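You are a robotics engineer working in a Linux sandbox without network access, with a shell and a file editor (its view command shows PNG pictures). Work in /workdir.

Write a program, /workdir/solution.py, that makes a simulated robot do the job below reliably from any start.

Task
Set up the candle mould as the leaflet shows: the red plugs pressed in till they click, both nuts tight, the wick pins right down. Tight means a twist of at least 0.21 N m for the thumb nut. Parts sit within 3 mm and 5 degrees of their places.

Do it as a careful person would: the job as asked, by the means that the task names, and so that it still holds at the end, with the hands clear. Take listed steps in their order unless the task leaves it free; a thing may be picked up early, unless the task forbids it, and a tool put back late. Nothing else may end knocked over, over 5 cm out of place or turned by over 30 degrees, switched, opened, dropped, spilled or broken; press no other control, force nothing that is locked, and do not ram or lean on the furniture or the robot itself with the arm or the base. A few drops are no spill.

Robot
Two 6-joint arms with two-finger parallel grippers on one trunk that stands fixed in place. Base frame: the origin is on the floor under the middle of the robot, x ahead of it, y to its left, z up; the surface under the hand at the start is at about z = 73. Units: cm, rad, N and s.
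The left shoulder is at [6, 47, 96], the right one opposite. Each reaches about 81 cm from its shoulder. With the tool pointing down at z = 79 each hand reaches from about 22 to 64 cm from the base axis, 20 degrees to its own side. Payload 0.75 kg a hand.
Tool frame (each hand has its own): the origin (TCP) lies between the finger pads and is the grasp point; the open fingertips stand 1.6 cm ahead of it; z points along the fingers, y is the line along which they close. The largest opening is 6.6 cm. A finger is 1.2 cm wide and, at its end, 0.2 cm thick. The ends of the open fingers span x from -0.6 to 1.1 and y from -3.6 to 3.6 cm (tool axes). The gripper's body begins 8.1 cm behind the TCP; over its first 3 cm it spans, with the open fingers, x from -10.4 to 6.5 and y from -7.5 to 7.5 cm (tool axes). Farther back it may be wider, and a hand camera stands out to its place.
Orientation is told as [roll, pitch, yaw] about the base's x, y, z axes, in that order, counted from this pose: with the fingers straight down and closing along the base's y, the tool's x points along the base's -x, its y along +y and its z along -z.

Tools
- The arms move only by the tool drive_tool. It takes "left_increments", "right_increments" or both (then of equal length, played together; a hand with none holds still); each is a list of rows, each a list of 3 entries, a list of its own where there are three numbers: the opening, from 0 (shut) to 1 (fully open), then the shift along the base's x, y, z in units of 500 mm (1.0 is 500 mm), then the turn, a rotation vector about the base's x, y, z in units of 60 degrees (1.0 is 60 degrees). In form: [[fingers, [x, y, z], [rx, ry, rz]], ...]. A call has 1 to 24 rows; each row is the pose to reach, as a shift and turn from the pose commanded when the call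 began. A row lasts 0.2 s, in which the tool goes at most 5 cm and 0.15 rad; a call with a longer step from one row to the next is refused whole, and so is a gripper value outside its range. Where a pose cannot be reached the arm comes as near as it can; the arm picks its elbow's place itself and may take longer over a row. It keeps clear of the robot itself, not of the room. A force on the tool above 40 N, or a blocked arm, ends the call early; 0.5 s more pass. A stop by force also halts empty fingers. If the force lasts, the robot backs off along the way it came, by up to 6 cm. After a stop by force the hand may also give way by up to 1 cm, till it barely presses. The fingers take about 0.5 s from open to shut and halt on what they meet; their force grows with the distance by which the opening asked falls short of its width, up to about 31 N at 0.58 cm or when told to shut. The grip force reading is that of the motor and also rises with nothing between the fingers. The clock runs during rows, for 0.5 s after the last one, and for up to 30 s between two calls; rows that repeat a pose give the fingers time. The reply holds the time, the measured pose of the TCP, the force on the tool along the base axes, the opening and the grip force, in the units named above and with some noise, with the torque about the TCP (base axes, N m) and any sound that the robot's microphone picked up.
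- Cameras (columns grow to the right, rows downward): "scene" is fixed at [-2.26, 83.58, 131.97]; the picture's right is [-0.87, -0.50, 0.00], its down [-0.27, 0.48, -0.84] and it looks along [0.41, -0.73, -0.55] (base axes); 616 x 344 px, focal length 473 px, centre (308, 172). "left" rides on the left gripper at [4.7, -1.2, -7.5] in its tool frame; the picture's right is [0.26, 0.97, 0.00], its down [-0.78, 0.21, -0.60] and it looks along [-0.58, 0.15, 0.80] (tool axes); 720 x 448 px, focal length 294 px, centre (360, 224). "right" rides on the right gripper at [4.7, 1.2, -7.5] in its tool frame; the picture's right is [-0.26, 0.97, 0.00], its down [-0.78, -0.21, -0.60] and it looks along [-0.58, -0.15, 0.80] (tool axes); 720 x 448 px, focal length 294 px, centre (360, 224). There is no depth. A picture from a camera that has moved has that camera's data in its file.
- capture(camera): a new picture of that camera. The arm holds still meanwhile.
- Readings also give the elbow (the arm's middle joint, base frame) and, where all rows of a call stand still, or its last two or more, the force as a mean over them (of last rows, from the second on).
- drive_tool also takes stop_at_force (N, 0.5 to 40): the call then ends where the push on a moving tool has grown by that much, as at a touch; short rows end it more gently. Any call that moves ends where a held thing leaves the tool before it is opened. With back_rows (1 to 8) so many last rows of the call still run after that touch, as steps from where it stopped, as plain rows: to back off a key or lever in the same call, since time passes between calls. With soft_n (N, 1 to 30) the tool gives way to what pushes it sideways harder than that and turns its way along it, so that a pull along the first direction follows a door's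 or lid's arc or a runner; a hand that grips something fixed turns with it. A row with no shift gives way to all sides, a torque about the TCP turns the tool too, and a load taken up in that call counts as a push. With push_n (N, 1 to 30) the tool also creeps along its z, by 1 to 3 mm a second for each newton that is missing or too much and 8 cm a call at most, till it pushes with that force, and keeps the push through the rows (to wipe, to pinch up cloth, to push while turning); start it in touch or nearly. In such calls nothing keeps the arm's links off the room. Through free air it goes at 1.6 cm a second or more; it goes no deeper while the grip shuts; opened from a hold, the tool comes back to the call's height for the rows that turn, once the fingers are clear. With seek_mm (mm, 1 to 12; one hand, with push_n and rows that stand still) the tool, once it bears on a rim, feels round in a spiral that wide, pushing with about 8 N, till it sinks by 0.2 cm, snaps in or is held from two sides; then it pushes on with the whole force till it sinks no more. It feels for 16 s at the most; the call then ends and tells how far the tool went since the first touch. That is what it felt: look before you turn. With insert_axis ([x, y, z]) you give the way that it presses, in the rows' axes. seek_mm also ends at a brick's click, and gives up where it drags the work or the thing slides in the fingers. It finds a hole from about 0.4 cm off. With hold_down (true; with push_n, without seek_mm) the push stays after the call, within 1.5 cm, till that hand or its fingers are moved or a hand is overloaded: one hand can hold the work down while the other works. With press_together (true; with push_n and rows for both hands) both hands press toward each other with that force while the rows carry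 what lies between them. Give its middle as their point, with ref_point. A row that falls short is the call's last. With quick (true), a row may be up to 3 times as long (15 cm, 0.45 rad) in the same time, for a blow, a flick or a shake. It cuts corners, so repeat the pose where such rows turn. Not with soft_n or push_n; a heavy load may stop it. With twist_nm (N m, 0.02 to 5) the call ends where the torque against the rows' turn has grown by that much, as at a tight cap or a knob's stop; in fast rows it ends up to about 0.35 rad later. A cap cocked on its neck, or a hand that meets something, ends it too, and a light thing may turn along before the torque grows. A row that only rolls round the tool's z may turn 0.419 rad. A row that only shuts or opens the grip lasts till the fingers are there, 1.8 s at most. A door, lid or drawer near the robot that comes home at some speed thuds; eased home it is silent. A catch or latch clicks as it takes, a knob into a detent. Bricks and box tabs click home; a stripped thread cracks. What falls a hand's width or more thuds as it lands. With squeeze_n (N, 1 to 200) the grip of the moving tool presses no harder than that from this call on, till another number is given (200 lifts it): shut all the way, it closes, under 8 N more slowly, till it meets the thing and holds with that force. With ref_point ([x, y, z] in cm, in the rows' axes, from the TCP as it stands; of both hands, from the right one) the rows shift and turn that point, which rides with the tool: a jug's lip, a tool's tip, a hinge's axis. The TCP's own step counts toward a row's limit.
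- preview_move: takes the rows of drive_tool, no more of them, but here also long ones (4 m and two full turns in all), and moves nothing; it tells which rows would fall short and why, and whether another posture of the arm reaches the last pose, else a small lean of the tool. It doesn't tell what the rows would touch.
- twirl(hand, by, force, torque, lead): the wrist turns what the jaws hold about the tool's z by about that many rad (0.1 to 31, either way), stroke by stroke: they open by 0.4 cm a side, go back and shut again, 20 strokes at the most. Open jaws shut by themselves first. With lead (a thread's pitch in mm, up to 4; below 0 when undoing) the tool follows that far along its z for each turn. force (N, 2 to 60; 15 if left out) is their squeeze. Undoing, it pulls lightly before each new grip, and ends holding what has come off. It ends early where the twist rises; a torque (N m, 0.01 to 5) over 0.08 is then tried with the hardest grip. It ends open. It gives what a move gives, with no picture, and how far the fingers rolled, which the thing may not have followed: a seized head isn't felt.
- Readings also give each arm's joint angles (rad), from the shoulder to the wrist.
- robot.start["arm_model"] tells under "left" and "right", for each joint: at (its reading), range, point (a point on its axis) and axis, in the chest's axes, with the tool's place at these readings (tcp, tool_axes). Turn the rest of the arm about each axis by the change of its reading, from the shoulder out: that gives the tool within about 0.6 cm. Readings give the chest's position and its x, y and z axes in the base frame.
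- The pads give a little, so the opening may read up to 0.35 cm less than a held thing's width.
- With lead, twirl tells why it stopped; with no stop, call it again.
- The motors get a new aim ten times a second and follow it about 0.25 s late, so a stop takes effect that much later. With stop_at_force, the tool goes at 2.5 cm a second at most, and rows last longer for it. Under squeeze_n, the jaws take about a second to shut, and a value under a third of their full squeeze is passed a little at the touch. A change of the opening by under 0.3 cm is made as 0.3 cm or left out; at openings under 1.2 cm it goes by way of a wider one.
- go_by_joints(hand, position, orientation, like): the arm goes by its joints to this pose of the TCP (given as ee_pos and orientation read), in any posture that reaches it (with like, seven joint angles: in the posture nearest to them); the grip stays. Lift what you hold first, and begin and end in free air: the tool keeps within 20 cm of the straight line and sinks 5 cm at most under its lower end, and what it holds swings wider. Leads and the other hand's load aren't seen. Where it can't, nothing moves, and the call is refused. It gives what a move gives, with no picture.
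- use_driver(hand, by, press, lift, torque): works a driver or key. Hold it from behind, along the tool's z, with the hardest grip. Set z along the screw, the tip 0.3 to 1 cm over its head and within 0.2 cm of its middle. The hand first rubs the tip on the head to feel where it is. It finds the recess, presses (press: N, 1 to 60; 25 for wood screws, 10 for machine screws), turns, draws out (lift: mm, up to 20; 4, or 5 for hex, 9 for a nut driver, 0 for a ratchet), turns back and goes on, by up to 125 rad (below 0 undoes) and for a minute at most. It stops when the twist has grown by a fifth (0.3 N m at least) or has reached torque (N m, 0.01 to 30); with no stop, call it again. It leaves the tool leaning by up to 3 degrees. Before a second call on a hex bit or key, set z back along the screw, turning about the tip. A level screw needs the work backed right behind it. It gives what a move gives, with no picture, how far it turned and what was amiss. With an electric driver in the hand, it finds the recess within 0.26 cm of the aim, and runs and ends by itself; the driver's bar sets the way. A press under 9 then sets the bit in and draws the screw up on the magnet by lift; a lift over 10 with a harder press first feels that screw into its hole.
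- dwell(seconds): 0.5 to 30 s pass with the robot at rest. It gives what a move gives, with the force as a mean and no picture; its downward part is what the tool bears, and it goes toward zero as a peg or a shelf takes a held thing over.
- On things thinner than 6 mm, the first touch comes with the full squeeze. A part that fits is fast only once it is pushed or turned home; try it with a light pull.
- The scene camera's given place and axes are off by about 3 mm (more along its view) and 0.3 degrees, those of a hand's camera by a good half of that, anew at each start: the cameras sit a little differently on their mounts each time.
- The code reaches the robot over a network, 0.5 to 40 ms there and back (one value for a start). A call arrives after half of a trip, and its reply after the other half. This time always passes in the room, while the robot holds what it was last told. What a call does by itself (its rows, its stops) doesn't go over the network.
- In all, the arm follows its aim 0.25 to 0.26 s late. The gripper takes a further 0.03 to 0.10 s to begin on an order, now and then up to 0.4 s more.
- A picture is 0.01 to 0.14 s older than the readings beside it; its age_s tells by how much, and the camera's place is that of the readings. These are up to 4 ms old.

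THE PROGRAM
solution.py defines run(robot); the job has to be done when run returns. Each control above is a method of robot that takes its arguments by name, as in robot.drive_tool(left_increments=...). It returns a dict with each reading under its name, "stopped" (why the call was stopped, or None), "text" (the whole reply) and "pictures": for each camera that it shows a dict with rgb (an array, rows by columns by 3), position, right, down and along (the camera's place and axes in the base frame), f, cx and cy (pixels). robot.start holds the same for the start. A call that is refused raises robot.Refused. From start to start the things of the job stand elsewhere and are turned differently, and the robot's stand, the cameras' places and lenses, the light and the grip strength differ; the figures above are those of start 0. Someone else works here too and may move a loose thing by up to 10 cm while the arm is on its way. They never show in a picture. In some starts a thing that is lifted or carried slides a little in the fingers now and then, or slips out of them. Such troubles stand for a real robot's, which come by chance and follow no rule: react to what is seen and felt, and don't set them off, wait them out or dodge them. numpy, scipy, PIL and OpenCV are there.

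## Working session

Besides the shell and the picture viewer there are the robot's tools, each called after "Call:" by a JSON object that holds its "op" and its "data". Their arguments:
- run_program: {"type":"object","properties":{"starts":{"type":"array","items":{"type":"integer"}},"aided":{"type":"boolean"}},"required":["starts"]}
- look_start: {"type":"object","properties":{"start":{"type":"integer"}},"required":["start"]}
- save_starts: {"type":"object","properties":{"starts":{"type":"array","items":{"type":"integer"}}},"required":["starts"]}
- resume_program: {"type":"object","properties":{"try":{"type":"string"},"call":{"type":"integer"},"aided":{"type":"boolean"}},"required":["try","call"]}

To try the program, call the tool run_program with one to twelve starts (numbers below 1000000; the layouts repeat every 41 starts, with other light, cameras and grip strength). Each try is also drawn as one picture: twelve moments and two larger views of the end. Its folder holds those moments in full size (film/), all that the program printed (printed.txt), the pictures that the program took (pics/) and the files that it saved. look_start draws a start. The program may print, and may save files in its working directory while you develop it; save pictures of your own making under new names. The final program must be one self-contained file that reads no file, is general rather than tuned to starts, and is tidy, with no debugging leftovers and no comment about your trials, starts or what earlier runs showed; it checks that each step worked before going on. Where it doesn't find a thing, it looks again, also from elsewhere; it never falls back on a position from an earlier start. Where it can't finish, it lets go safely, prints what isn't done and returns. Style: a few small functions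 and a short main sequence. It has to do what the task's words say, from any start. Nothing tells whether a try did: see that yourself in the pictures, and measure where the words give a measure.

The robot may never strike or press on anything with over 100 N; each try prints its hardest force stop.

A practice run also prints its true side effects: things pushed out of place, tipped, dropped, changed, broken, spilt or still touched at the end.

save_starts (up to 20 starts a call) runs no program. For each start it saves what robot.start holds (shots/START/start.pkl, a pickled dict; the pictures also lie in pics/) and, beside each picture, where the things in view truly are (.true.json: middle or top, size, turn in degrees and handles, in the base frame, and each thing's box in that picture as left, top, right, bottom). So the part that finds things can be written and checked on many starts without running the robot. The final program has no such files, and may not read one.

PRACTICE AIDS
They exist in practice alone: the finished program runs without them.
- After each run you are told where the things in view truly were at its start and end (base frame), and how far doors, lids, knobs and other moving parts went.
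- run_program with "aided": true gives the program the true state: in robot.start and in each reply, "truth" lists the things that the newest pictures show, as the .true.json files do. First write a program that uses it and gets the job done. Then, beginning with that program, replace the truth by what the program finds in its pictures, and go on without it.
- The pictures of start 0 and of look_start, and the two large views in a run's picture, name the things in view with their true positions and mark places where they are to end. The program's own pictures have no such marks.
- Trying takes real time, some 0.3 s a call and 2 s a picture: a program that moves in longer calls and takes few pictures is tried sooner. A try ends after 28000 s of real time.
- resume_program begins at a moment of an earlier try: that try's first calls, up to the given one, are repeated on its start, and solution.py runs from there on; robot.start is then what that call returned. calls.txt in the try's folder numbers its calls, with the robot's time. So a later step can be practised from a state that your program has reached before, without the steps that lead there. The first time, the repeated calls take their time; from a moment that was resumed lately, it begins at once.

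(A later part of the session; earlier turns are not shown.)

```bash
cd /workdir; cat src/a_geo.py src/b_see.py
```

```text
"""Sets up the candle mould: plugs, tubes, pan, bar, nuts and pins, in the leaflet's order.

Lengths are in cm, angles in rad, and poses are 4 x 4 matrices. The work frame has its origin
on the table under the middle of the mould's base, y along the base and z up. Each arm
calibrates itself from what its camera sees of the base, and all parts are found and measured
by fitting their outlines to the pictures.
"""
from contextlib import suppress
from dataclasses import dataclass
from itertools import product, takewhile

import cv2
import numpy as np
from numpy.linalg import inv, norm
from scipy.ndimage import gaussian_filter1d, maximum_filter
from scipy.spatial import ConvexHull
from scipy.spatial.transform import Rotation

DEG = np.pi / 180
UP = np.array([0.0, 0.0, 1.0])
TABLE_HEIGHT = 73.0
RANDOM = np.random.default_rng(0)


class Trouble(Exception):
    """A step could not be done."""


# ---------------------------------------------------------------- poses

def pose(shift=(0, 0, 0), turn=(0, 0, 0)):
    T = np.eye(4)
    T[:3, :3] = cv2.Rodrigues(np.array(turn, float))[0]
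    T[:3, 3] = shift
    return T


def about(axis, angle):
    return pose(turn=np.eye(3)[axis] * angle)


def nudge(x):
    return pose(x[:3], x[3:])


def swing(T):
    """The rotation vector of a pose."""
    return Rotation.from_matrix(T[:3, :3]).as_rotvec()


def offset(T):
    """The shift and the rotation vector of a pose: the inverse of nudge."""
    return np.r_[T[:3, 3], swing(T)]


def apply(T, points):
    return np.asarray(points) @ T[:3, :3].T + T[:3, 3]


def heading(T):
    return np.arctan2(T[1, 0], T[0, 0])


def bearing(T, point):
    """The heading from a pose's origin toward a point."""
    return np.arctan2(point[1] - T[1, 3], point[0] - T[0, 3])


def flat(x, y, z=0.0, yaw=0.0):
    return pose((x, y, z), UP * yaw)


def spread(*sigmas):
    return np.diag(np.square(np.concatenate([np.ravel(s) for s in sigmas])))


def carried(doubt, T):
    """A doubt about a pose, given in the axes of T, in the axes that T is given in."""
    R, lever = T[:3, :3], np.cross(np.eye(3), T[:3, 3])
    A = np.block([[R, lever @ R], [0 * R, R]])
    return A @ doubt @ A.T


DOWN = np.diag([-1.0, 1.0, -1.0, 1.0])


def pointing(yaw, tilt):
    """The tool's attitude with the fingers leaning from straight down toward the heading yaw."""
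    return about(2, yaw) @ about(1, -tilt) @ DOWN


# ---------------------------------------------------------------- shapes

ANY, DARK, BRIGHT = (0, 0, 0), (0.6, 0.6, 0.5), (-0.6, -0.6, -0.5)
RED, GREEN = (-0.4, 0.9, 0.3), (0.9, 0.1, 0.3)


def box(x, y, z):
    return np.array([(a, b, c) for a in x for b in y for c in z], float)


def drum(radius, z, y=0.0):
    a = np.arange(10) * np.pi / 5
    return np.array([(radius * np.cos(t), y + radius * np.sin(t), h) for t in a for h in z])


def faces(corners):
    """The planes that bound a convex solid, repeated to a fixed number."""
    planes = ConvexHull(corners).equations
    _, first = np.unique(planes.round(4), axis=0, return_index=True)
    return np.resize(planes[first], (16, 4))


def edge(points, along, outward, tone):
    """Rows of an outline: a point, its tangent, its outward direction and the tone inside."""
    return np.hstack(np.broadcast_arrays(points, along, outward, np.array(tone, float)))


def ring(radius, z, count, tone=ANY, y=0.0):
    a = (np.arange(count) + 0.5) * 2 * np.pi / count
    out = np.stack([np.cos(a), np.sin(a), 0 * a], 1)
    return edge(out * radius + (0, y, z), np.cross(UP, out), out, tone)


def line(a, b, count, outward, tone=ANY):
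    a, b = np.array(a, float), np.array(b, float)
    steps = (np.arange(count)[:, None] + 0.5) / count
    return edge(a + steps * (b - a), (b - a) / norm(b - a), outward, tone)


def oblong(x, y, z, count, tone=ANY):
    sides = [line((s * x, -y, z), (s * x, y, z), count, (s, 0, 0), tone) for s in (-1, 1)]
    ends = [line((-x, s * y, z), (x, s * y, z), 6, (0, s, 0), tone) for s in (-1, 1)]
    return np.vstack(sides + ends)


class Shape:
    """Convex solids, the sharp edges on them, and upright rods (y, radius, foot, top, tone)."""

    def __init__(self, solids, edges, rods=()):
        self.solids = solids
        self.faces = np.array([faces(s) for s in solids])
        self.edges = np.vstack(edges)
        self.rods = rods

    def outline(self, eye):
        rows = [self.edges]
        for y, radius, foot, top, tone in self.rods:
            toward = np.arctan2(eye[1] - y, eye[0])
            half = np.arccos(min(1.0, radius / np.hypot(eye[0], eye[1] - y)))
            for a in (toward - half, toward + half):
                out = np.array([np.cos(a), np.sin(a), 0])
                at = out * radius + (0, y, 0)
                rows.append(line(at + UP * foot, at + UP * top, 3 + int(top - foot), out, tone))
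        return np.vstack(rows)

    def placed(self, T):
        return self.faces @ inv(T)


HOLES = (-7.5, -2.5, 2.5, 7.5)
POSTS = (-11.8, 11.8)
POST_TOP, BLOCK_TOP = 15.2, 5.5

BASE = Shape(
    [box((-3.75, 3.75), (-13.5, 13.5), (0, 2))] + [drum(0.4, (2, POST_TOP), y) for y in POSTS],
    [oblong(3.75, 13.5, 2, 24)] + [ring(1.25, 2, 14, DARK, y) for y in HOLES],
    [(y, 0.4, 2.3, POST_TOP - 0.2, ANY) for y in POSTS])
PLUG = Shape(
    [drum(1.2, (0, 0.8)), drum(2, (0.8, 1.43)), drum(1.45, (1.43, 2.35))],
    [ring(2, 1.43, 32), ring(2, 0.8, 32), ring(1.27, 2.35, 20)])
TUBE = Shape([drum(1.75, (0, 8.5))], [ring(1.53, 8.5, 32, DARK), ring(1.75, 8.5, 32), ring(1.75, 0, 24)],
             [(0, 1.75, 0.3, 8.2, ANY)])
PAN = Shape(
    [box((-2.6, 2.6), (-13.5, 13.5), (0, 0.33))]
    + [box((s * 2.45, s * 2.6), (-13.5, 13.5), (0, 1.4)) for s in (-1, 1)]
    + [box((-2.6, 2.6), (y - 0.08, y + 0.08), (0, 1.4)) for y in (-13.42, -10.4, 10.4, 13.42)],
    [oblong(2.6, 13.5, 1.4, 24)] + [ring(1.35, 0.33, 14, ANY, y) for y in HOLES]
    + [ring(0.5, 0.33, 10, ANY, y) for y in POSTS])
BAR = Shape(
    [box((-1, 1), (-13.5, 13.5), (0, 1.2))],
    [oblong(1, 13.5, 1.2, 24, DARK), oblong(1, 13.5, 0, 24, DARK)] + [ring(0.27, 1.2, 6, ANY, y) for y in HOLES]
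    + [ring(0.48, 1.2, 10, ANY, y) for y in POSTS])
NUT = Shape([drum(1.5, (0, 1.5))], [ring(1.5, 1.5, 32), ring(1.5, 0, 24), ring(0.38, 1.5, 12, DARK)],
            [(0, 1.5, 0.2, 1.3, ANY)])
PIN = Shape([drum(0.2, (0, 11.13)), drum(0.7, (11.13, 13))], [ring(0.6, 12.9, 12, GREEN), ring(0.7, 11.13, 12, GREEN)],
            [(0, 0.7, 11.3, 12.7, GREEN), (0, 0.2, 0.2, 10.9, ANY)])
BLOCK = Shape([box((-1.68, 1.68), (-6.9, 6.9), (0, BLOCK_TOP))],
              [oblong(1.68, 6.9, BLOCK_TOP, 12), oblong(1.68, 6.9, 0, 12, DARK)])
STAND = faces(box((-30, 18.2), (-100, 100), (0, 83)))[None]     # the robot's own, in its base frame
BOARD = np.array([(0, -21, 0.64), (0, 21, 0.64), (14.9, 21, 26.6), (14.9, -21, 26.6)])
LEAFLET = Shape([np.vstack([BOARD, box((0, 19), (-21, 21), (0,))])],
                [line(a, b, 24, a + b - 2 * BOARD.mean(0)) for a, b in zip(BOARD, np.roll(BOARD, 1, 0))])

TIP = np.array([0.5, 0.0, 1.52])
FINGER = [np.vstack([box((-0.03, 1.02), (-0.06, 0.3), (1.52,)), box((-2.3, 1.8), (0.4, 2.4), (-4.5,))]),
          np.vstack([box((-2.3, 3.2), (0.4, 3.9), (-4.6, -6)), box((-2.7, 2.7), (0.4, 3.9), (-8.1,))])]
BODY = [box((-2.7, 3.0), (-7.5, 7.5), (-8.1, -11.5)), box((-3.5, 3.5), (-3.5, 3.5), (-11, -22)),
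        box((-10.4, 0), (-2.3, 2.3), (-9.5, -14.5))]
FINGER_FACES = np.array([faces(corners) for corners in FINGER])
BODY_FACES = np.array([faces(corners) for corners in BODY])


def finger_poses(width):
    return [np.diag([1, s, 1, 1]) @ pose((0, width / 2, 0)) for s in (-1, 1)]


def hand_faces(width):
    return np.vstack([BODY_FACES] + [FINGER_FACES @ inv(T) for T in finger_poses(width)])


def fingertips(width):
    """The outline of the fingertips as the hand's own camera sees it."""
    edges = []
    for s, T in zip((-1, 1), finger_poses(width)):
        far, near, back, outer, heel = apply(T, [(-0.02, -0.06, 1.51), (1, -0.06, 1.5), (-0.73, 0.13, -0.5),
                                                 (0.91, 0.31, 1.5), (1.3, 1.05, -0.35)])
        edges += [line(far, near, 8, (0, -s, 1), DARK), line(far, back, 8, (-1, -s, 0), DARK),
                  line(outer, heel, 8, (1, s, 1), DARK)]
    return Shape(BODY, edges)


def skin(solids, spacing):
    """Points all over the surfaces of these solids."""
    points = []
    for corners in solids:
        for a, b, c in corners[ConvexHull(corners).simplices]:
            n = int(max(norm(a - b), norm(b - c), norm(c - a)) / spacing * 1.5) + 1
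            points += [a + (i * (b - a) + j * (c - a)) / n for i in range(n + 1) for j in range(n + 1 - i)]
    points = np.vstack([*solids, points])
    return points[np.unique(np.rint(points / spacing), axis=0, return_index=True)[1]]


def distances(points, solids):
    """For each solid, how far the nearest of the points stays outside it."""
    centre = (points.min(0) + points.max(0)) / 2
    gaps = (solids @ np.r_[centre, 1]).max(1) - norm(points - centre, axis=1).max()
    near = solids[gaps < 3].astype(np.float32)
    gaps[gaps < 3] = (near[..., :3] @ points.T.astype(np.float32) + near[..., 3:]).max(1).min(1)
    return gaps


def hidden(points, eye, solids, margin):
    """Which points lie behind or within one of the solids, grown by the margin."""
    at = solids[..., :3] @ points.T + solids[..., 3:] - margin
    rate = solids[..., :3] @ (eye - points).T
    with np.errstate(divide="ignore", invalid="ignore"):
        crossing = -at / rate
    enter = np.where(rate < 0, crossing, 0).max(1)
    leave = np.where(rate >= 0, crossing, 1).min(1)
    return (np.maximum(enter, 0) < np.minimum(leave, 1)).any(0)


# ---------------------------------------------------------------- seeing

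class View:
    """A picture, the pose of its camera, the solids of the hand that stand in its way, and the arm's joint angles."""

    def __init__(self, picture, camera, screens, joints=None):
        self.rgb = picture["rgb"]
        self.image = cv2.GaussianBlur(self.rgb.astype(np.float32) / 255, (0, 0), 0.7)
        self.focal = picture["f"]
        self.centre = np.array([picture["cx"], picture["cy"]]) - 0.5
        self.camera = camera
        self.screens = screens
        self.joints = joints

    def project(self, points):
        local = apply(inv(self.camera), points)
        return local[..., :2] / np.maximum(local[..., 2:], 1e-3) * self.focal + self.centre

    def sample(self, pixels):
        return cv2.remap(self.image, pixels.astype(np.float32), None, cv2.INTER_LINEAR,
                         borderMode=cv2.BORDER_REPLICATE)

    def shows(self, points, solids=()):
        """Which points are within the picture and clear of the robot and of these solids."""
        pixels = self.project(points)
        seen = ((pixels > 4) & (pixels < np.array(self.rgb.shape[1::-1]) - 5)).all(1)
        screens = np.vstack([self.screens @ inv(self.camera), *solids])
        seen[seen] = ~hidden(points[seen], self.camera[:3, 3], screens, 0.1)
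        return seen


def probe(view, shape, T, solids, reach):
    """For each visible point of an outline: how its image moves across the edge with the pose,
    and how strong an edge the picture has at each half pixel within reach of it."""
    eye = apply(inv(T), view.camera[:3, 3])
    rows = shape.outline(eye)
    rows = rows[~hidden(rows[:, :3], eye, shape.faces, -0.03)]
    rows = rows[view.shows(apply(T, rows[:, :3]), solids)]
    steps = np.arange(-2 * reach - 1, 2 * reach + 2) / 2
    if not len(rows):
        return np.zeros((0, 6)), np.zeros((0, len(steps) - 2))
    points, along, outward, tone = np.split(rows, 4, axis=1)
    pixels = view.project(apply(T, points))
    moves = np.stack([view.project(apply(T, points + 1e-4 * e)) - pixels for e in np.eye(3)], 2) / 1e-4
    tangent = np.einsum("nij,nj->ni", moves, along)
    tangent /= norm(tangent, axis=1, keepdims=True) + 1e-9
    normal = tangent[:, ::-1] * (1, -1)
    slope = np.einsum("ni,nij->nj", normal, moves)
    sign = np.sign((slope * outward).sum(1, keepdims=True))
    normal, slope = normal * sign, slope * sign
    across = pixels[:, None] + normal[:, None] * steps[:, None]
    colours = sum(view.sample(across + s * tangent[:, None]) for s in (-1, 0, 1)) / 3
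    change = colours[:, 2:] - colours[:, :-2]
    strength = np.where(tone.any(1, keepdims=True), np.einsum("nkc,nc->nk", change, tone), norm(change, axis=2))
    return np.hstack([slope, np.cross(points, slope)]), np.maximum(strength, 0)


def probe_all(views, *rest):
    return [np.vstack(block) for block in zip(*(probe(view, *rest) for view in views))]


def nearest_edges(strength, reach):
    """The distance in pixels to the likeliest edge of each profile, and how far to trust it."""
    left, mid, right = strength[:, :-2], strength[:, 1:-1], strength[:, 2:]
    steps = (np.arange(mid.shape[1]) - mid.shape[1] // 2) / 2
    peaks = mid * ((mid >= right) & (mid > left))
    best = np.argmax(np.sqrt(peaks) * np.exp(-0.7 * (steps / reach) ** 2), 1)
    a, b, c, peak = (v[np.arange(len(best)), best] for v in (left, mid, right, peaks))
    return steps[best] + 0.25 * np.clip((a - c) / (a - 2 * b + c - 1e-9), -2, 2), np.minimum(peak / 0.035, 1) ** 2


def search(views, shape, T, doubt, solids):
    """Narrows a wide doubt about a pose by trying random poses against the pictures' edges."""
    x, scatter = np.zeros(6), doubt
    for _ in range(6):
        slopes, _ = probe_all(views, shape, T @ nudge(x), solids, 1)
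        width = np.sqrt(((slopes @ scatter) * slopes).sum(1).mean()) if len(slopes) else 0
        if width < 1.2:
            break
        reach = int(min(3 * width + 2, 60))
        slopes, strength = probe_all(views, shape, T @ nudge(x), solids, reach)
        strength = gaussian_filter1d(strength / (strength + 0.04), width / 3, axis=1)
        tries = RANDOM.multivariate_normal(np.zeros(6), scatter, 2500, check_valid="ignore")
        tries[0] = 0
        cells = np.clip(np.rint(2 * (tries @ slopes.T + reach)), 0, 4 * reach).astype(int)
        score = strength[np.arange(len(slopes)), cells].mean(1)
        score -= 0.002 * (((x + tries) @ inv(doubt)) * (x + tries)).sum(1)
        elite = tries[np.argsort(-score)[:40]]
        x = x + elite[0]
        scatter = 0.7 * (elite - elite[0]).T @ (elite - elite[0]) / len(elite)
    return x


@dataclass
class Fit:
    pose: np.ndarray
    match: float            # the share of the visible outline that lies on edges of the pictures
    count: int              # how many points of the outline are visible
    weight: np.ndarray      # what the pictures alone tell about the pose: normal matrix ...
    pull: np.ndarray        # ... and right-hand side


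def fit(views, shape, T, doubt, solids=()):
    """The pose near T (doubt: its covariance, in its own axes) at which the outline fits the views."""
    x = search(views, shape, T, doubt, solids)
    for reach in (4, 3, 2, 2):
        slopes, strength = probe_all(views, shape, T @ nudge(x), solids, reach)
        gaps, trust = nearest_edges(strength, reach)
        step = np.zeros(6)
        for _ in range(4):
            weights = trust / (1 + ((gaps - slopes @ step) / (0.3 * reach)) ** 2)
            weight, pull = slopes.T @ (slopes * weights[:, None]), slopes.T @ (weights * gaps)
            step = np.linalg.solve(weight + inv(doubt), pull - inv(doubt) @ x)
        x = x + step
    match = (np.sqrt(trust) * (abs(gaps - slopes @ step) < 1)).sum() / max(len(gaps), 1)
    return Fit(T @ nudge(x), match, len(gaps), weight, pull - weight @ step)


CELL = 0.15


def edge_map(views, corner, size, z):
    """The edges of the views laid onto the plane at height z, as doubled directions, and averaged."""
    x, y = np.meshgrid(*(corner[k] + CELL * np.arange(int(size[k] / CELL)) for k in (0, 1)), indexing="ij")
    points = np.stack([x, y, np.full_like(x, z)], -1)
    total, cover = np.zeros(x.shape + (2,), np.float32), np.full(x.shape, 0.5, np.float32)
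    for view in views:
        rough = points[::6, ::6]
        seen = view.shows(rough.reshape(-1, 3)).reshape(rough.shape[:2]).astype(np.uint8)
        if not seen.any():
            continue
        seen = cv2.resize(cv2.erode(seen, None), None, fx=6, fy=6, interpolation=cv2.INTER_NEAREST)
        seen = seen[:len(x), :x.shape[1]]
        image = view.sample(view.project(points))
        gx, gy = cv2.Sobel(image, -1, 0, 1), cv2.Sobel(image, -1, 1, 0)
        doubled = np.dstack([(gx * gx - gy * gy).sum(2), 2 * (gx * gy).sum(2)])
        total += doubled * (seen / (np.hypot(*doubled.transpose(2, 0, 1)) + 0.15))[..., None]
        cover += seen
    return total / cover[..., None]


def candidates(views, shape, z, corner, size, yaws, count, blur=1.0):
    """Scores and poses at which the shape's edges near height z best match the views, best first."""
    edges = cv2.GaussianBlur(edge_map(views, corner, size, z), (0, 0), blur)
    rows = shape.edges[abs(shape.edges[:, 2] - z) < 1.15]
    half = int(norm(rows[:, :2], axis=1).max() / CELL) + 2
    scores = []
    for yaw in yaws:
        cells = np.rint(apply(about(2, yaw), rows[:, :3])[:, :2] / CELL).astype(int) + half
        angle = 2 * (np.arctan2(rows[:, 7], rows[:, 6]) + yaw)
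        stencil = np.zeros((2, 2 * half + 1, 2 * half + 1), np.float32)
        np.add.at(stencil, (slice(None), *cells.T), [np.cos(angle), np.sin(angle)])
        scores.append(sum(cv2.filter2D(edges[..., k], -1, stencil[k], borderType=cv2.BORDER_CONSTANT) for k in (0, 1)))
    best, turn = np.max(scores, 0) / len(rows), np.argmax(scores, 0)
    peaks = sorted(zip(*np.nonzero((best == maximum_filter(best, 15)) & (best > 0.02))), key=lambda p: -best[p])
    return [(best[p], flat(*(corner + CELL * np.array(p)), 0, yaws[turn[p]])) for p in peaks[:count]]
```

```bash
cd /workdir; cat src/c_arm.py
```

```text
# ---------------------------------------------------------------- arms

UPPER_ARM = np.array([5.955, 0.0, 30.0])
FOREARM, HAND = 30.0, 19.98
LIMITS = np.array([(-3, 3), (-1.75, 1.2), (0.36, 3), (-3, 3), (0.18, 2.16), (-3, 3)])
RESERVE = np.array([0.1, 0.07, 0.2, 0.1, 0.08, 0.1])       # what a plan leaves of them


def links(q):
    """The poses of the elbow, the wrist and the tool, from the shoulder."""
    elbow = about(2, q[0]) @ about(1, q[1]) @ pose(UPPER_ARM, (0, q[2], 0))
    wrist = elbow @ pose(UP * FOREARM, UP * q[3]) @ about(1, q[4])
    return elbow, wrist, wrist @ pose(UP * HAND, UP * q[5])


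def joints_for(tool):
    """The joint angles for a tool pose given from the shoulder; the elbow straightens if it is too far."""
    wrist = tool[:3, 3] - HAND * tool[:3, 2]
    upper, kink = norm(UPPER_ARM), np.arctan2(UPPER_ARM[0], UPPER_ARM[2])
    bend = np.arccos(np.clip((wrist @ wrist - upper ** 2 - FOREARM ** 2) / (2 * upper * FOREARM), -1, 1))
    waist = np.arctan2(wrist[1], wrist[0])
    lean = np.arctan2(np.hypot(*wrist[:2]), wrist[2]) - np.arctan2(FOREARM * np.sin(bend), upper + FOREARM * np.cos(bend))
    M = (about(2, waist) @ about(1, lean + bend)).T @ tool
    return np.array([waist, lean - kink, bend + kink, np.arctan2(M[1, 2], M[0, 2]),
                     np.arccos(np.clip(M[2, 2], -1, 1)), np.arctan2(M[2, 1], -M[2, 0])])


FINGER_SKIN = np.vstack([skin(FINGER[:1], 0.55), skin(FINGER[1:], 0.9)])
BODY_SKIN = skin(BODY + [box((2, 6.5), (-2.1, 2.1), (-7.3, -9.5))], 1.3)
FOREARM_BOX = box((-3, 3), (-3, 3), (-3, FOREARM + 3))
FOREARM_FACES, FOREARM_SKIN = faces(FOREARM_BOX)[None], skin([FOREARM_BOX], 3)
FULL_WIDTH = 6.6
BACK = pose((0, 0, -5))
HAND_SKIN = np.vstack([BODY_SKIN[::3]] + [apply(T, FINGER_SKIN[::3]) for T in finger_poses(FULL_WIDTH)])
STIFFNESS = np.array([90, 210, 280, 50, 85, 35])    # N m / rad
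SLACK = np.array([0.010, 0.0, 0.012, 0.008, 0.010, 0.008])     # a joint's move that surely breaks its friction


def allowed(q, reserve=0):
    """Whether the joints are within their limits and the hand is clear of the robot's stand."""
    if (q < LIMITS[:, 0] + reserve * RESERVE).any() or (q > LIMITS[:, 1] - reserve * RESERVE).any():
        return False
    x, _, z = apply(links(q)[2], HAND_SKIN).T - 0.5 * reserve
    return not ((x < 12) & (z < -13)).any()


def jacobian(q, point):
    """How a point of the tool moves, and how the tool turns, with each joint."""
    here = links(q)[2] @ pose(point)
    moved = [links(q + 1e-5 * e)[2] @ pose(point) for e in np.eye(6)]
    return np.transpose([np.r_[(T - here)[:3, 3], swing(T @ inv(here))] for T in moved]) / 1e-5


def lag(q, way):
    """How far each joint stays behind its aim when it comes from this side: by weight and by friction."""
    lever = jacobian(q, (0, 0, -10))[2]
    weight = lever * (0, 0.5, 0.3, 1.1, 0.5, 0) + (0, 4.2, 0, 0, 0, 0)
    friction = np.array([4.5, 0.24 * abs(lever[1]), 7, 2, 2.5, 4])
    return (weight + friction * way) / 1000


def read_pose(reply, side):
    roll, pitch, yaw = reply[side + "_orientation"]
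    return pose(reply[side + "_ee_pos"], UP * yaw) @ about(1, pitch) @ about(0, roll) @ DOWN


def camera_pose(picture):
    u, _, vt = np.linalg.svd(np.transpose([picture["right"], picture["down"], picture["along"]]))
    T = pose(picture["position"])
    T[:3, :3] = u @ vt
    return T


class Geometry:
    """Where an arm's tool truly is, in the work frame, for the joint angles that it reads.

    The unknown errors are the joints' zeros, the pose of the shoulder and that of the tool."""
    PRIOR = spread([2.2 * DEG] * 6, [4, 4, 0.6], [0.3 * DEG, 0.3 * DEG, 5 * DEG], [0.3] * 3, [0.3 * DEG] * 3)
    JITTER = spread([0.03] * 3, [0.07 * DEG] * 3)

    def __init__(self, shoulder):
        self.shoulder = shoulder
        self.errors = np.zeros(18)
        self.doubt = self.PRIOR
        self.sightings = []

    def root(self):
        return self.shoulder @ nudge(self.errors[6:12])

    def tool(self, q, errors=None):
        e = self.errors if errors is None else errors
        return self.shoulder @ nudge(e[6:12]) @ links(q + e[:6])[2] @ nudge(e[12:])

    def joints(self, tool, reserve=0):
        """The readings that put the tool there, or None where the arm doesn't reach."""
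        q = joints_for(inv(self.root()) @ tool @ inv(nudge(self.errors[12:]))) - self.errors[:6]
        return q if allowed(q, reserve) else None

    def sensitivity(self, q):
        """How the errors move the tool, as shifts and turns about the work frame's origin."""
        back = inv(self.tool(q))
        return np.transpose([offset(self.tool(q, self.errors + 1e-3 * e) @ back) / 1e-3 for e in np.eye(18)])

    def learn(self, q, seen, found):
        """Takes in a fit of the base, by which the tool stood at the pose seen for these readings."""
        damp = inv(np.eye(6) + found.weight @ self.JITTER)
        self.sightings.append((q, seen, self.sensitivity(q), damp @ found.weight, damp @ found.pull))
        self.solve()

    def solve(self):
        for _ in range(3):
            normal, rest = inv(self.PRIOR), -inv(self.PRIOR) @ self.errors
            for q, seen, slopes, weight, pull in self.sightings:
                miss = offset(self.tool(q) @ inv(seen))
                trust = 1 / (1 + miss @ weight @ miss / 40)
                normal = normal + trust * slopes.T @ weight @ slopes
                rest = rest - trust * slopes.T @ (weight @ miss + pull)
            self.doubt = inv(normal)
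            self.errors = self.errors + self.doubt @ rest


class Stopped(Trouble):
    """The robot ended a move early."""


class Arm:
    """One arm with its camera. Its joints are soft and stick, so each is aimed past where it is to go."""

    def __init__(self, robot, side):
        start = robot.start
        self.robot, self.side = robot, side
        self.mount = pose(np.round(np.add(start["chest position"], start["arm_model"][side]["point"][1]), 1))
        self.sign = np.sign(self.mount[1, 3])
        self.rest = joints_for(pose((23, -4 * self.sign, 8)) @ pointing(-0.2 * self.sign, 0))
        self.geometry = Geometry(pose(-UP * TABLE_HEIGHT) @ self.mount)
        self.lens = inv(read_pose(start, side)) @ camera_pose(start["pictures"][side])
        self.way = np.zeros(6)          # the side from which each joint came last
        self.trim = np.zeros(6)         # what its aim needs here beyond the usual lag
        self.opening = FULL_WIDTH
        self.held, self.hold, self.grip = None, None, None
        self.heard = ""
        self.read(start)
        self.goal, self.aim = self.q, self.q + lag(self.q, 0)

    def read(self, reply):
        self.reply = reply
        self.q = joints_for(inv(self.mount) @ read_pose(reply, self.side))
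        self.width = reply[self.side + "_grip_width"]
        self.heard += reply.get("text", "").partition("heard:")[2].split("\n")[0]

    def tool(self):
        return self.geometry.tool(self.q)

    def restart(self):
        """Gives the arm an absolute aim where it stands, so that all later shifts count from a known pose."""
        T = self.mount @ links(self.q + lag(self.q, 0))[2]
        M = T @ DOWN
        angles = np.round([np.arctan2(M[2, 1], M[2, 2]), -np.arcsin(M[2, 0]), heading(M)], 3).tolist()
        told = {self.side + "_ee_pos": T[:3, 3].round(2).tolist(), self.side + "_orientation": angles}
        try:
            self.read(self.robot.go_by_joints(hand=self.side, position=told[self.side + "_ee_pos"], orientation=angles,
                                              like=self.reply[self.side + "_joint angles"]))
            self.goal, self.aim = self.q, joints_for(inv(self.mount) @ read_pose(told, self.side))
        except self.robot.Refused:
            self.goal = self.aim = self.q

    def send(self, aims, **options):
        """Plays these joint aims, one a row."""
        rows = [self.aim]
        for aim in aims:
            step = offset(inv(links(rows[-1])[2]) @ links(aim)[2])
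            count = int(max(norm(step[:3]) / 4.5, norm(step[3:]) / 0.14)) + 1
            rows += list(np.linspace(rows[-1], aim, count + 1)[1:])
        for first in range(1, len(rows), 22):
            start, increments = links(self.aim)[2], []
            for self.aim in rows[first:first + 22]:
                T = links(self.aim)[2]
                increments.append([self.opening / FULL_WIDTH, ((T - start)[:3, 3] / 50).tolist(),
                                   (swing(T @ inv(start)) / (60 * DEG)).tolist()])
            self.read(self.robot.drive_tool(**{self.side + "_increments": increments}, **options))
            if self.reply["stopped"] or "out of reach" in self.reply["text"]:
                print("    STOP", [l for l in self.reply["text"].split("\n") if not l.startswith(("left_", "right_", "time", "chest"))])  #D
                why = self.reply["stopped"] or f"out of the {self.side} arm's reach"
                self.restart()
                raise Stopped(why)

    def follow(self, path, pace=3.5, **options):
        """Goes through these joint angles at up to pace cm a row, easing in and out."""
        path = np.array([self.goal, *path])
        steps = np.diff(path, axis=0)
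        marks = np.r_[0, np.cumsum(np.maximum(norm(steps[:, :3], axis=1) * 45, norm(steps[:, 3:], axis=1) * 28) + 1e-6)]
        count = int(marks[-1] / pace) + 2
        speeds = np.minimum(np.minimum(np.arange(count) + 1, count - np.arange(count) - 0.3), 2)
        aims = []
        for mark in marks[-1] * np.cumsum(speeds) / speeds.sum():
            leg = steps[min(np.searchsorted(marks, mark), len(steps)) - 1]
            self.way = np.where(abs(leg) > 0.001, np.sign(leg), self.way * 0.5)
            self.goal = np.array([np.interp(mark, marks, joint) for joint in path.T])
            aims.append(self.goal + lag(self.goal, self.way) + self.trim)
        self.send(aims + aims[-1:], **options)

    def glide(self, *poses, pace=1.5, **options):
        """Takes the tool along straight lines through these poses."""
        legs = [self.line(a, b) for a, b in zip([self.geometry.tool(self.goal), *poses], poses)]
        if None in legs:
            raise Trouble(f"out of the {self.side} arm's reach")
        self.follow(sum(legs, []), pace, **options)

    def settle(self, T, points, tolerance):
        """Comes down onto a pose, and again with a better aim, till these points of the tool are in place."""
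        self.glide(pose(UP * 0.7) @ T)
        above, goal = self.goal, self.geometry.joints(T)
        if goal is None:
            raise Trouble(f"out of the {self.side} arm's reach")
        run_up = goal + np.where(above < goal, -1, 1) * np.maximum(abs(above - goal), SLACK)
        log = []  #D
        for attempt in range(1, 7):
            self.follow([run_up, goal], 0.3)
            miss = norm((apply(self.tool(), points) - apply(T, points)) * (1, 1, 0.5), axis=1).max()
            log.append(round(float(miss) * 10, 1))  #D
            if miss < tolerance * (0.9 + 0.1 * attempt) or attempt == 6:
                break
            self.trim += (self.goal - self.q) / (attempt + 0.4)
        print("       settle", log)  #D

    def press(self, point, force):
        """Stays where it was sent, but bears down at a point of the tool with this force."""
        load = -force * jacobian(self.goal, point)[2] / 100 / STIFFNESS
        aim = self.goal + lag(self.goal, self.way) + self.trim + load
        self.send(list(np.linspace(self.aim, aim, 3 + int(force / 5))[1:]) + [aim])

    def open(self, width):
        self.opening = min(width, FULL_WIDTH)
        self.send([self.aim])

    def close(self, force):
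        self.opening = 0
        self.send([self.aim], squeeze_n=force)

    def grips(self, hold):
        """Whether the shut fingers stand as far apart as the part of this hold is wide."""
        return self.opening == 0 and 0.2 < hold.grip.span - self.width < 1.7

    def look(self):
        picture = self.robot.capture(camera=self.side)["pictures"][self.side]
        return View(picture, self.tool() @ self.lens, hand_faces(self.width) @ self.lens, self.q)

    def solids(self):
        """The hand and the forearm where they stand."""
        forearm = self.geometry.root() @ links(self.q + self.geometry.errors[:6])[0]
        return np.vstack([hand_faces(self.width) @ inv(self.tool()), FOREARM_FACES @ inv(forearm)])

    def gaps(self, q, solids, width=None, load=True):
        """How far the arm at these angles, with what it holds, stays from each solid."""
        tool = self.geometry.tool(q)
        forearm = self.geometry.root() @ links(q + self.geometry.errors[:6])[0]
        fingers = np.vstack([apply(tool @ T, FINGER_SKIN) for T in finger_poses(self.width if width is None else width)])
        gaps = [distances(fingers, solids), distances(apply(tool, BODY_SKIN), solids) - 0.3,
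                distances(apply(forearm, FOREARM_SKIN), solids) - 2]
        if self.held and load:
            gaps.append(distances(apply(tool @ self.grip, self.held.kind.skin), solids))
        return np.min(gaps, 0)

    def line(self, start, end):
        """Joint angles that take the tool straight from one pose to another, or None."""
        move = offset(inv(start) @ end)
        count = int(max(norm(move[:3]) / 1.5, norm(move[3:]) / 0.08)) + 1
        path = [self.geometry.joints(start @ nudge(move * k / count)) for k in range(1, count + 1)]
        return None if any(q is None for q in path) else path

    def raised(self, T, height):
        """The tool's pose lifted to this height, and drawn toward the shoulder as far as that needs."""
        back = (self.geometry.root() - T)[:3, 3] * (1, 1, 0)
        vias = (pose(UP * max(0, height - T[2, 3]) + back * share) @ T for share in np.arange(0, 0.4, 0.03))
        return next((via for via in vias if self.geometry.joints(via, 0.7) is not None), T)

    def climb(self, q, height, solids):
        """A clear way from these joint angles up to a height, or None. The shoulder lifts what a line can't reach."""
        T, floor = self.geometry.tool(q), min(self.gaps(q, solids).min() - 0.25, 0.8)
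        if height <= T[2, 3]:
            return [q]
        for first in (T, T @ BACK):
            path = self.line(T, first)
            if path:
                path += self.line(first, self.raised(first, height)) or []
                while self.geometry.tool(path[-1])[2, 3] < height - 1 and allowed(path[-1]):
                    path.append(path[-1] - (0, 0.04, 0, 0, 0, 0))
                if all(self.gaps(each, solids).min() > floor for each in path):
                    return path
        return None

    def route(self, goal, solids, lowest):
        """The lowest way to these joint angles that keeps well clear: up, across and down. Or None."""
        best, best_gap = None, 0.3
        for height in np.arange(lowest, 40, 4):
            up, down = self.climb(self.q, height, solids), self.climb(goal, height, solids)
            if up and down:
                level = np.linspace(up[-1], down[-1], int(norm(down[-1] - up[-1]) / 0.04) + 2)
                gap = min(self.gaps(q, solids).min() if allowed(q) else 0 for q in level)
                if gap > best_gap:
                    best, best_gap = up + down[::-1] + [goal], gap
                if gap > 1.6:
                    break
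        return best
```

```bash
cd /workdir; cat src/d_bench.py
```

```text
# ---------------------------------------------------------------- the bench

@dataclass(frozen=True)
class Grip:
    """Where the fingertips go on a part, their heading on it, how far they open, and how awkward that is."""
    point: tuple
    span: float
    yaw: float = 0.0
    cost: float = 0.0


def across(shifts, span, z=0.25):
    """Grips across a long part, so far off its middle."""
    return [Grip((0, -shift, z), span, np.pi / 2, 0.015 * shift ** 2) for shift in shifts]


@dataclass(eq=False)
class Kind:
    """A kind of part: how it looks, how it is held, and where it goes. Heights are of its foot."""
    name: str
    shape: Shape
    level: float            # the height of its clearest edges
    tint: object            # a test of its colour, and
    patch: tuple            # the point of it that is tested
    width: float            # between the fingers
    squeeze: float          # how hard they hold it
    grips: list
    tight_grips: list       # for where it is hard to get at
    spots: tuple            # its places along the mould
    mouth: float            # where it first meets its place
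    seat: float             # where it ends
    push: float             # the force that seats it
    care: float             # how near it has to be aimed
    lean: float = 45        # how far, in degrees, the fingers may lean on it
    long: bool = False

    def __post_init__(self):
        self.skin = skin(self.shape.solids, 0.7)


PLUGS = Kind("plug", PLUG, level=1.43, tint=lambda r, g, b: g < 0.62 * r, patch=(0, 0.9, 2.1),
             width=2.9, squeeze=14, grips=[Grip((0, 0, 1.5), 3.6)], tight_grips=[Grip((0, 0, 1.5), 3.5)],
             spots=HOLES, mouth=2.0, seat=1.2, push=22, care=0.1)
TUBES = Kind("tube", TUBE, level=8.5, tint=lambda r, g, b: r < 0.7, patch=(0, 0, 8.5),
             width=3.5, squeeze=30, grips=[Grip((0, 0, 6.2), 4.4)], tight_grips=[Grip((0, 0, 7.2), 4.2)],
             spots=HOLES, mouth=3.6, seat=2.63, push=5, care=0.11, lean=75)
PANS = Kind("pan", PAN, level=1.4, tint=lambda r, g, b: b > 0.65 * r, patch=(0, 0, 0.33),
            width=5.2, squeeze=30, grips=across((0, 2.5, 5), 6.2) + [Grip((0, y, 0.55), 4.6, 0, 1.0) for y in (-11.9, 11.9)],
            tight_grips=across((-11, -8, -5, 0, 5, 8, 11), 5.9, 0.5),
            spots=(0,), mouth=POST_TOP, seat=11.13, push=3, care=0.09, long=True)
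BARS = Kind("bar", BAR, level=1.2, tint=lambda r, g, b: g < 0.7, patch=(0, 0, 1.2),
            width=2.0, squeeze=30, grips=across((0, 2.5, 5, 8, 11), 3.0),
            tight_grips=across((-12, -9.5, 9.5, 12), 3.0),
            spots=(0,), mouth=POST_TOP, seat=12.53, push=3, care=0.07, long=True)
NUTS = Kind("nut", NUT, level=1.5, tint=lambda r, g, b: g > 0.62 * r, patch=(0, 0.9, 1.5),
            width=2.9, squeeze=20, grips=[Grip((0, 0, 0.3), 4.0)], tight_grips=[Grip((x, 0, 0.65), 3.6) for x in (-0.35, 0.35)],
            spots=POSTS, mouth=POST_TOP, seat=14.43, push=4, care=0.09)
PINS = Kind("pin", PIN, level=13.3, tint=lambda r, g, b: g > 1.15 * r, patch=(0, 0, 12.7),
            width=1.4, squeeze=30, grips=[Grip((0, 0, 11.5), 2.4)], tight_grips=[Grip((0, 0, 11.8), 2.1)],
            spots=HOLES, mouth=13.73, seat=2.6, push=5, care=0.07, lean=75)
KINDS = PLUGS, TUBES, PANS, BARS, NUTS, PINS


@dataclass(eq=False)
class Part:
    kind: Kind
    pose: np.ndarray
    home: bool = False          # seated in its place
    waiting: bool = False       # set down on its way there


def on_mould(T):
    return T[2, 3] > 0.9


def standing(kind, shift):
    """The doubt about the pose of a part that stands upright at a known height."""
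    return spread([shift, shift, 0.05], [0.7 * DEG if kind is PINS else 0.1 * DEG] * 2, shift / 8 if kind.long else 0.01)


def looks_like(kind, T, views, solids):
    patch = apply(T, [kind.patch])
    colours = [v.sample(v.project(patch)[None])[0, 0] for v in views if v.shows(patch, solids)[0]]
    return not colours or kind.tint(*np.median(colours, 0))


AREA = np.array([-32.0, -58.0]), (62, 106)
TABLE = faces(box((-80, 80), (-120, 120), (-5, 0)))[None]
UNEXPLORED = np.array([faces(box((-80, 80), (-120, 120), (0, 15.5))),
                       faces(np.vstack([box((10, 50), (-120, 120), (0,)), box((23, 50), (-120, 120), (28,))]))])
GAZE = np.array([-0.25, 0.0, 0.97])
# Where the left camera looks first: x, y on the table, and the hand's heading and tilt in degrees.
SURVEY = np.array([(0, 2, -40, 15), (0, 4, -75, 25), (0, 10, -100, 0), (7, 6, -55, 5), (-2, 0, -15, 20), (-15, 2, -15, -10),
                   (-15, 24, -15, -10), (-2, 26, -95, -5), (-2, 24, -15, 5), (12, 24, -15, 15), (-6, 38, -15, 0)])


def mirror(arm):
    return 1, arm.sign, arm.sign, 1


class Bench:
    """The two arms and all that they know of the things on the table."""

    def __init__(self, robot):
        self.robot = robot
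        self.arms = [Arm(robot, "left"), Arm(robot, "right")]
        self.fixtures = UNEXPLORED
        self.parts = []
        self.failed = []            # holds that have failed since the last good carry

    def other(self, arm):
        return self.arms[arm is self.arms[0]]

    def solids(self, *skip):
        loose = [p.kind.shape.placed(p.pose) for p in self.parts if p not in skip and not any(p is a.held for a in self.arms)]
        return np.vstack([self.fixtures, *loose])

    def obstacles(self, arm, *skip):
        return np.vstack([TABLE, self.solids(*skip), self.other(arm).solids() - (0, 0, 0, 2.5)])

    def travel(self, arm, goal):
        path = None if goal is None else arm.route(goal, self.obstacles(arm), 4 if arm.held else 13)
        if path is None:
            raise Trouble(f"the {arm.side} arm has no clear way")
        arm.trim[:] = 0
        arm.follow(path)

    def park(self, arm):
        if abs(arm.q - arm.rest).max() > 0.05:
            self.travel(arm, arm.rest)

    def viewpoints(self, arm, target, yaw, tilt, distance):
        """Free joint angles from which the camera sees a point, the nearest to the wished ones first."""
        solids = self.obstacles(arm)
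        changes = [(y, t, d) for y in (0, -15, 15, -30, 30) for t in (0, -10, 10, 20, 30, 40) for d in (0, -4, 4, 9, 15)]
        for y, t, d in sorted(changes, key=lambda c: norm(np.divide(c, (15, 10, 5)))):
            T = pointing(yaw + y * DEG, tilt + t * DEG)
            T[:3, 3] = target - apply(T, arm.lens[:3, 3] + (distance + d) * GAZE)
            q = arm.geometry.joints(T, 1)
            if q is not None and arm.gaps(q, solids).min() > 1.8:
                yield q

    def look(self, arm):
        """A new view, its camera set right by the base where that shows."""
        view, geometry = arm.look(), arm.geometry
        slopes = geometry.sensitivity(arm.q)
        others = [self.other(arm).solids()] + [p.kind.shape.placed(p.pose) for p in self.parts]
        found = fit([view], BASE, np.eye(4), 2 * (slopes @ geometry.doubt @ slopes.T + geometry.JITTER), others)
        if found.match > 0.6 and found.count > 25:
            view.camera = inv(found.pose) @ view.camera
            geometry.learn(arm.q, view.camera @ inv(arm.lens), found)
        view.found = found
        return view

    def tour(self, arm, stops):
        """Views of these stops, as far as the arm gets there."""
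        views = []
        for x, y, yaw, tilt in stops:
            q = next(self.viewpoints(arm, np.array([x, y, 0]), yaw * DEG, tilt * DEG, 35), None)
            if q is not None and arm.route(q, self.obstacles(arm), 13):
                self.travel(arm, q)
                arm.opening = FULL_WIDTH
                if arm.width < FULL_WIDTH - 0.5:
                    arm.open(FULL_WIDTH)
                views.append(self.look(arm))
        return views

    def find_base(self, arm):
        """Looks for the base and makes it the origin of this arm's work frame."""
        side, views = arm.sign, []
        for x, y, tilt in ((31, 8, 27), (27, 10, 12), (36, 12, 33), (31, 18, 22), (30, 2, 22)):
            arm.follow([joints_for(inv(arm.mount) @ pose((x, y * side, TABLE_HEIGHT + 27)) @ pointing(-0.26 * side, tilt * DEG))])
            view = arm.look()
            views.append(View(dict(rgb=view.rgb, f=view.focal, cx=view.centre[0] + 0.5, cy=view.centre[1] + 0.5), arm.lens, TABLE[:0]))
            tips = fit(views, fingertips(arm.width), np.eye(4), spread([0.2, 0.2, 0.25], [0.05 * DEG] * 3))
            arm.lens = inv(tips.pose) @ arm.lens
            view.camera, view.screens = arm.tool() @ arm.lens, hand_faces(arm.width) @ arm.lens
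            corner = arm.geometry.shoulder[:2, 3] - arm.mount[:2, 3] + (22, -35)
            wide = spread([1.5, 1.5, 2], [3 * DEG] * 3)
            starts = candidates([view], BASE, 2, corner, (50, 70), np.arange(-18, 19, 3) * DEG, 12, 2.5)
            fits = [fit([view], BASE, T, wide) for _, T in starts]
            best = max(fits, key=lambda f: f.match * f.count / (f.count + 30))
            fits += [fit([view], BASE, best.pose @ pose((0, y, 0)), wide / 4) for y in (-5, 0, 5)]
            best = max(fits, key=lambda f: f.match * f.count / (f.count + 30))
            print(arm.side, "tips", offset(tips.pose)[:3].round(2), round(tips.match, 2), "base", offset(best.pose).round(2), round(best.match, 2), best.count)  #D
            if best.match > 0.83 and best.count > 100:
                view.camera = inv(best.pose) @ view.camera
                for each in self.arms:
                    if not each.geometry.sightings:
                        each.geometry.shoulder = inv(flat(*best.pose[:2, 3], 0, heading(best.pose))) @ each.geometry.shoulder
                arm.geometry.learn(arm.q, view.camera @ inv(arm.lens), best)
                return view
        raise Trouble("the mould's base was not found")

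    def survey(self):
        """Calibrates both arms and returns their views of the whole table."""
        for arm in self.arms:
            arm.restart()
            arm.follow([arm.rest])
        views = []
        for arm in self.arms:
            taken = [self.find_base(arm)] + self.tour(arm, SURVEY * mirror(arm))
            self.park(arm)
            for view in taken:
                view.camera = arm.geometry.tool(view.joints) @ arm.lens
            views += taken
        return views

    def find_fixtures(self, views):
        """Finds the leaflet and the pins' block; the space behind the mould stays barred if the leaflet isn't found."""
        wide = spread([1.5, 2.5, 0.1], [0.2 * DEG, 0.5 * DEG, 2 * DEG])
        leaflet = max((fit(views[::2], LEAFLET, flat(12, y), wide) for y in range(-16, 17, 4)), key=lambda f: f.match)
        blocks = [fit(views, BLOCK, T, standing(BARS, 0.3), [BASE.faces])
                  for _, T in candidates(views, BLOCK, BLOCK_TOP, *AREA, np.arange(0, 180, 5) * DEG, 6)]
        block = max(blocks, key=lambda f: f.match)
        print("leaflet", offset(leaflet.pose).round(2), round(leaflet.match, 2), "block", offset(block.pose).round(2), round(block.match, 2))  #D
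        robot = np.mean([arm.geometry.root() @ inv(arm.mount) for arm in self.arms], 0)
        self.fixtures = np.vstack([BASE.faces, STAND @ inv(robot), BLOCK.placed(block.pose),
                                   LEAFLET.placed(leaflet.pose) if leaflet.match > 0.7 else UNEXPLORED[1:]])

    def detect(self, kind, views, count):
        """Up to so many parts of this kind that stand on the table and aren't known yet, the surest first."""
        yaws = np.arange(0, 180, 2) * DEG if kind.long else [0]
        solids, found = [self.solids()], []
        for _, T in candidates(views, kind.shape, kind.level, *AREA, yaws, 30 if kind is PINS else count + 8):
            T = pose(UP * 0.5 * (kind is PINS)) @ T
            if looks_like(kind, T, views, solids):
                found.append(fit(views, kind.shape, T, standing(kind, 0.2), solids))
        parts = []
        for f in sorted(found, key=lambda f: -f.match * f.count / (f.count + 20)):
            taken = [p.pose for p in self.parts + parts if p.kind is kind]
            if f.match > 0.5 and len(parts) < count and all(norm((T - f.pose)[:2, 3]) > kind.width for T in taken):
                parts.append(Part(kind, f.pose))
                print("  found", kind.name, f.pose[:2, 3].round(2), round(f.match, 2), f.count)  #D
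        return parts

    def explore(self):
        views = self.survey()
        self.find_fixtures(views)
        for kind in KINDS:
            self.parts += self.detect(kind, views, len(kind.spots))
        places = [p.pose[:2, 3] for p in self.parts]
        self.work_area = np.min(places, 0), np.max(places, 0)

    def missing(self, kind):
        return len(kind.spots) - sum(p.kind is kind for p in self.parts)

    def review(self, views):
        """Forgets the loose parts that are gone from their places, and takes in those that are missing."""
        for part in [p for p in self.parts if not on_mould(p.pose)]:
            found = fit(views, part.kind.shape, part.pose, standing(part.kind, 0.1), [self.solids(part)])
            if found.count > 60 and found.match < 0.35:
                print("  gone", part.kind.name, part.pose[:2, 3].round(1), round(found.match, 2), found.count)  #D
                self.parts.remove(part)
        for kind in filter(self.missing, KINDS):
            self.parts += self.detect(kind, views, self.missing(kind))
        return not any(map(self.missing, KINDS))

    def search(self, near):
        """Looks for missing parts from several sides, first around a point and then all over the table."""
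        views = []
        for arm in sorted(self.arms, key=lambda a: norm(a.geometry.root()[:2, 3] - near[:2])):
            outward = bearing(arm.geometry.root(), near)
            self.park(self.other(arm))
            views += self.tour(arm, [(*near[:2], outward / DEG + turn, 0) for turn in (-50, 0, 50)])
            if self.review(views):
                return
        for arm in self.arms:
            self.park(self.other(arm))
            views += self.tour(arm, SURVEY * mirror(arm))
        self.review(views)
```

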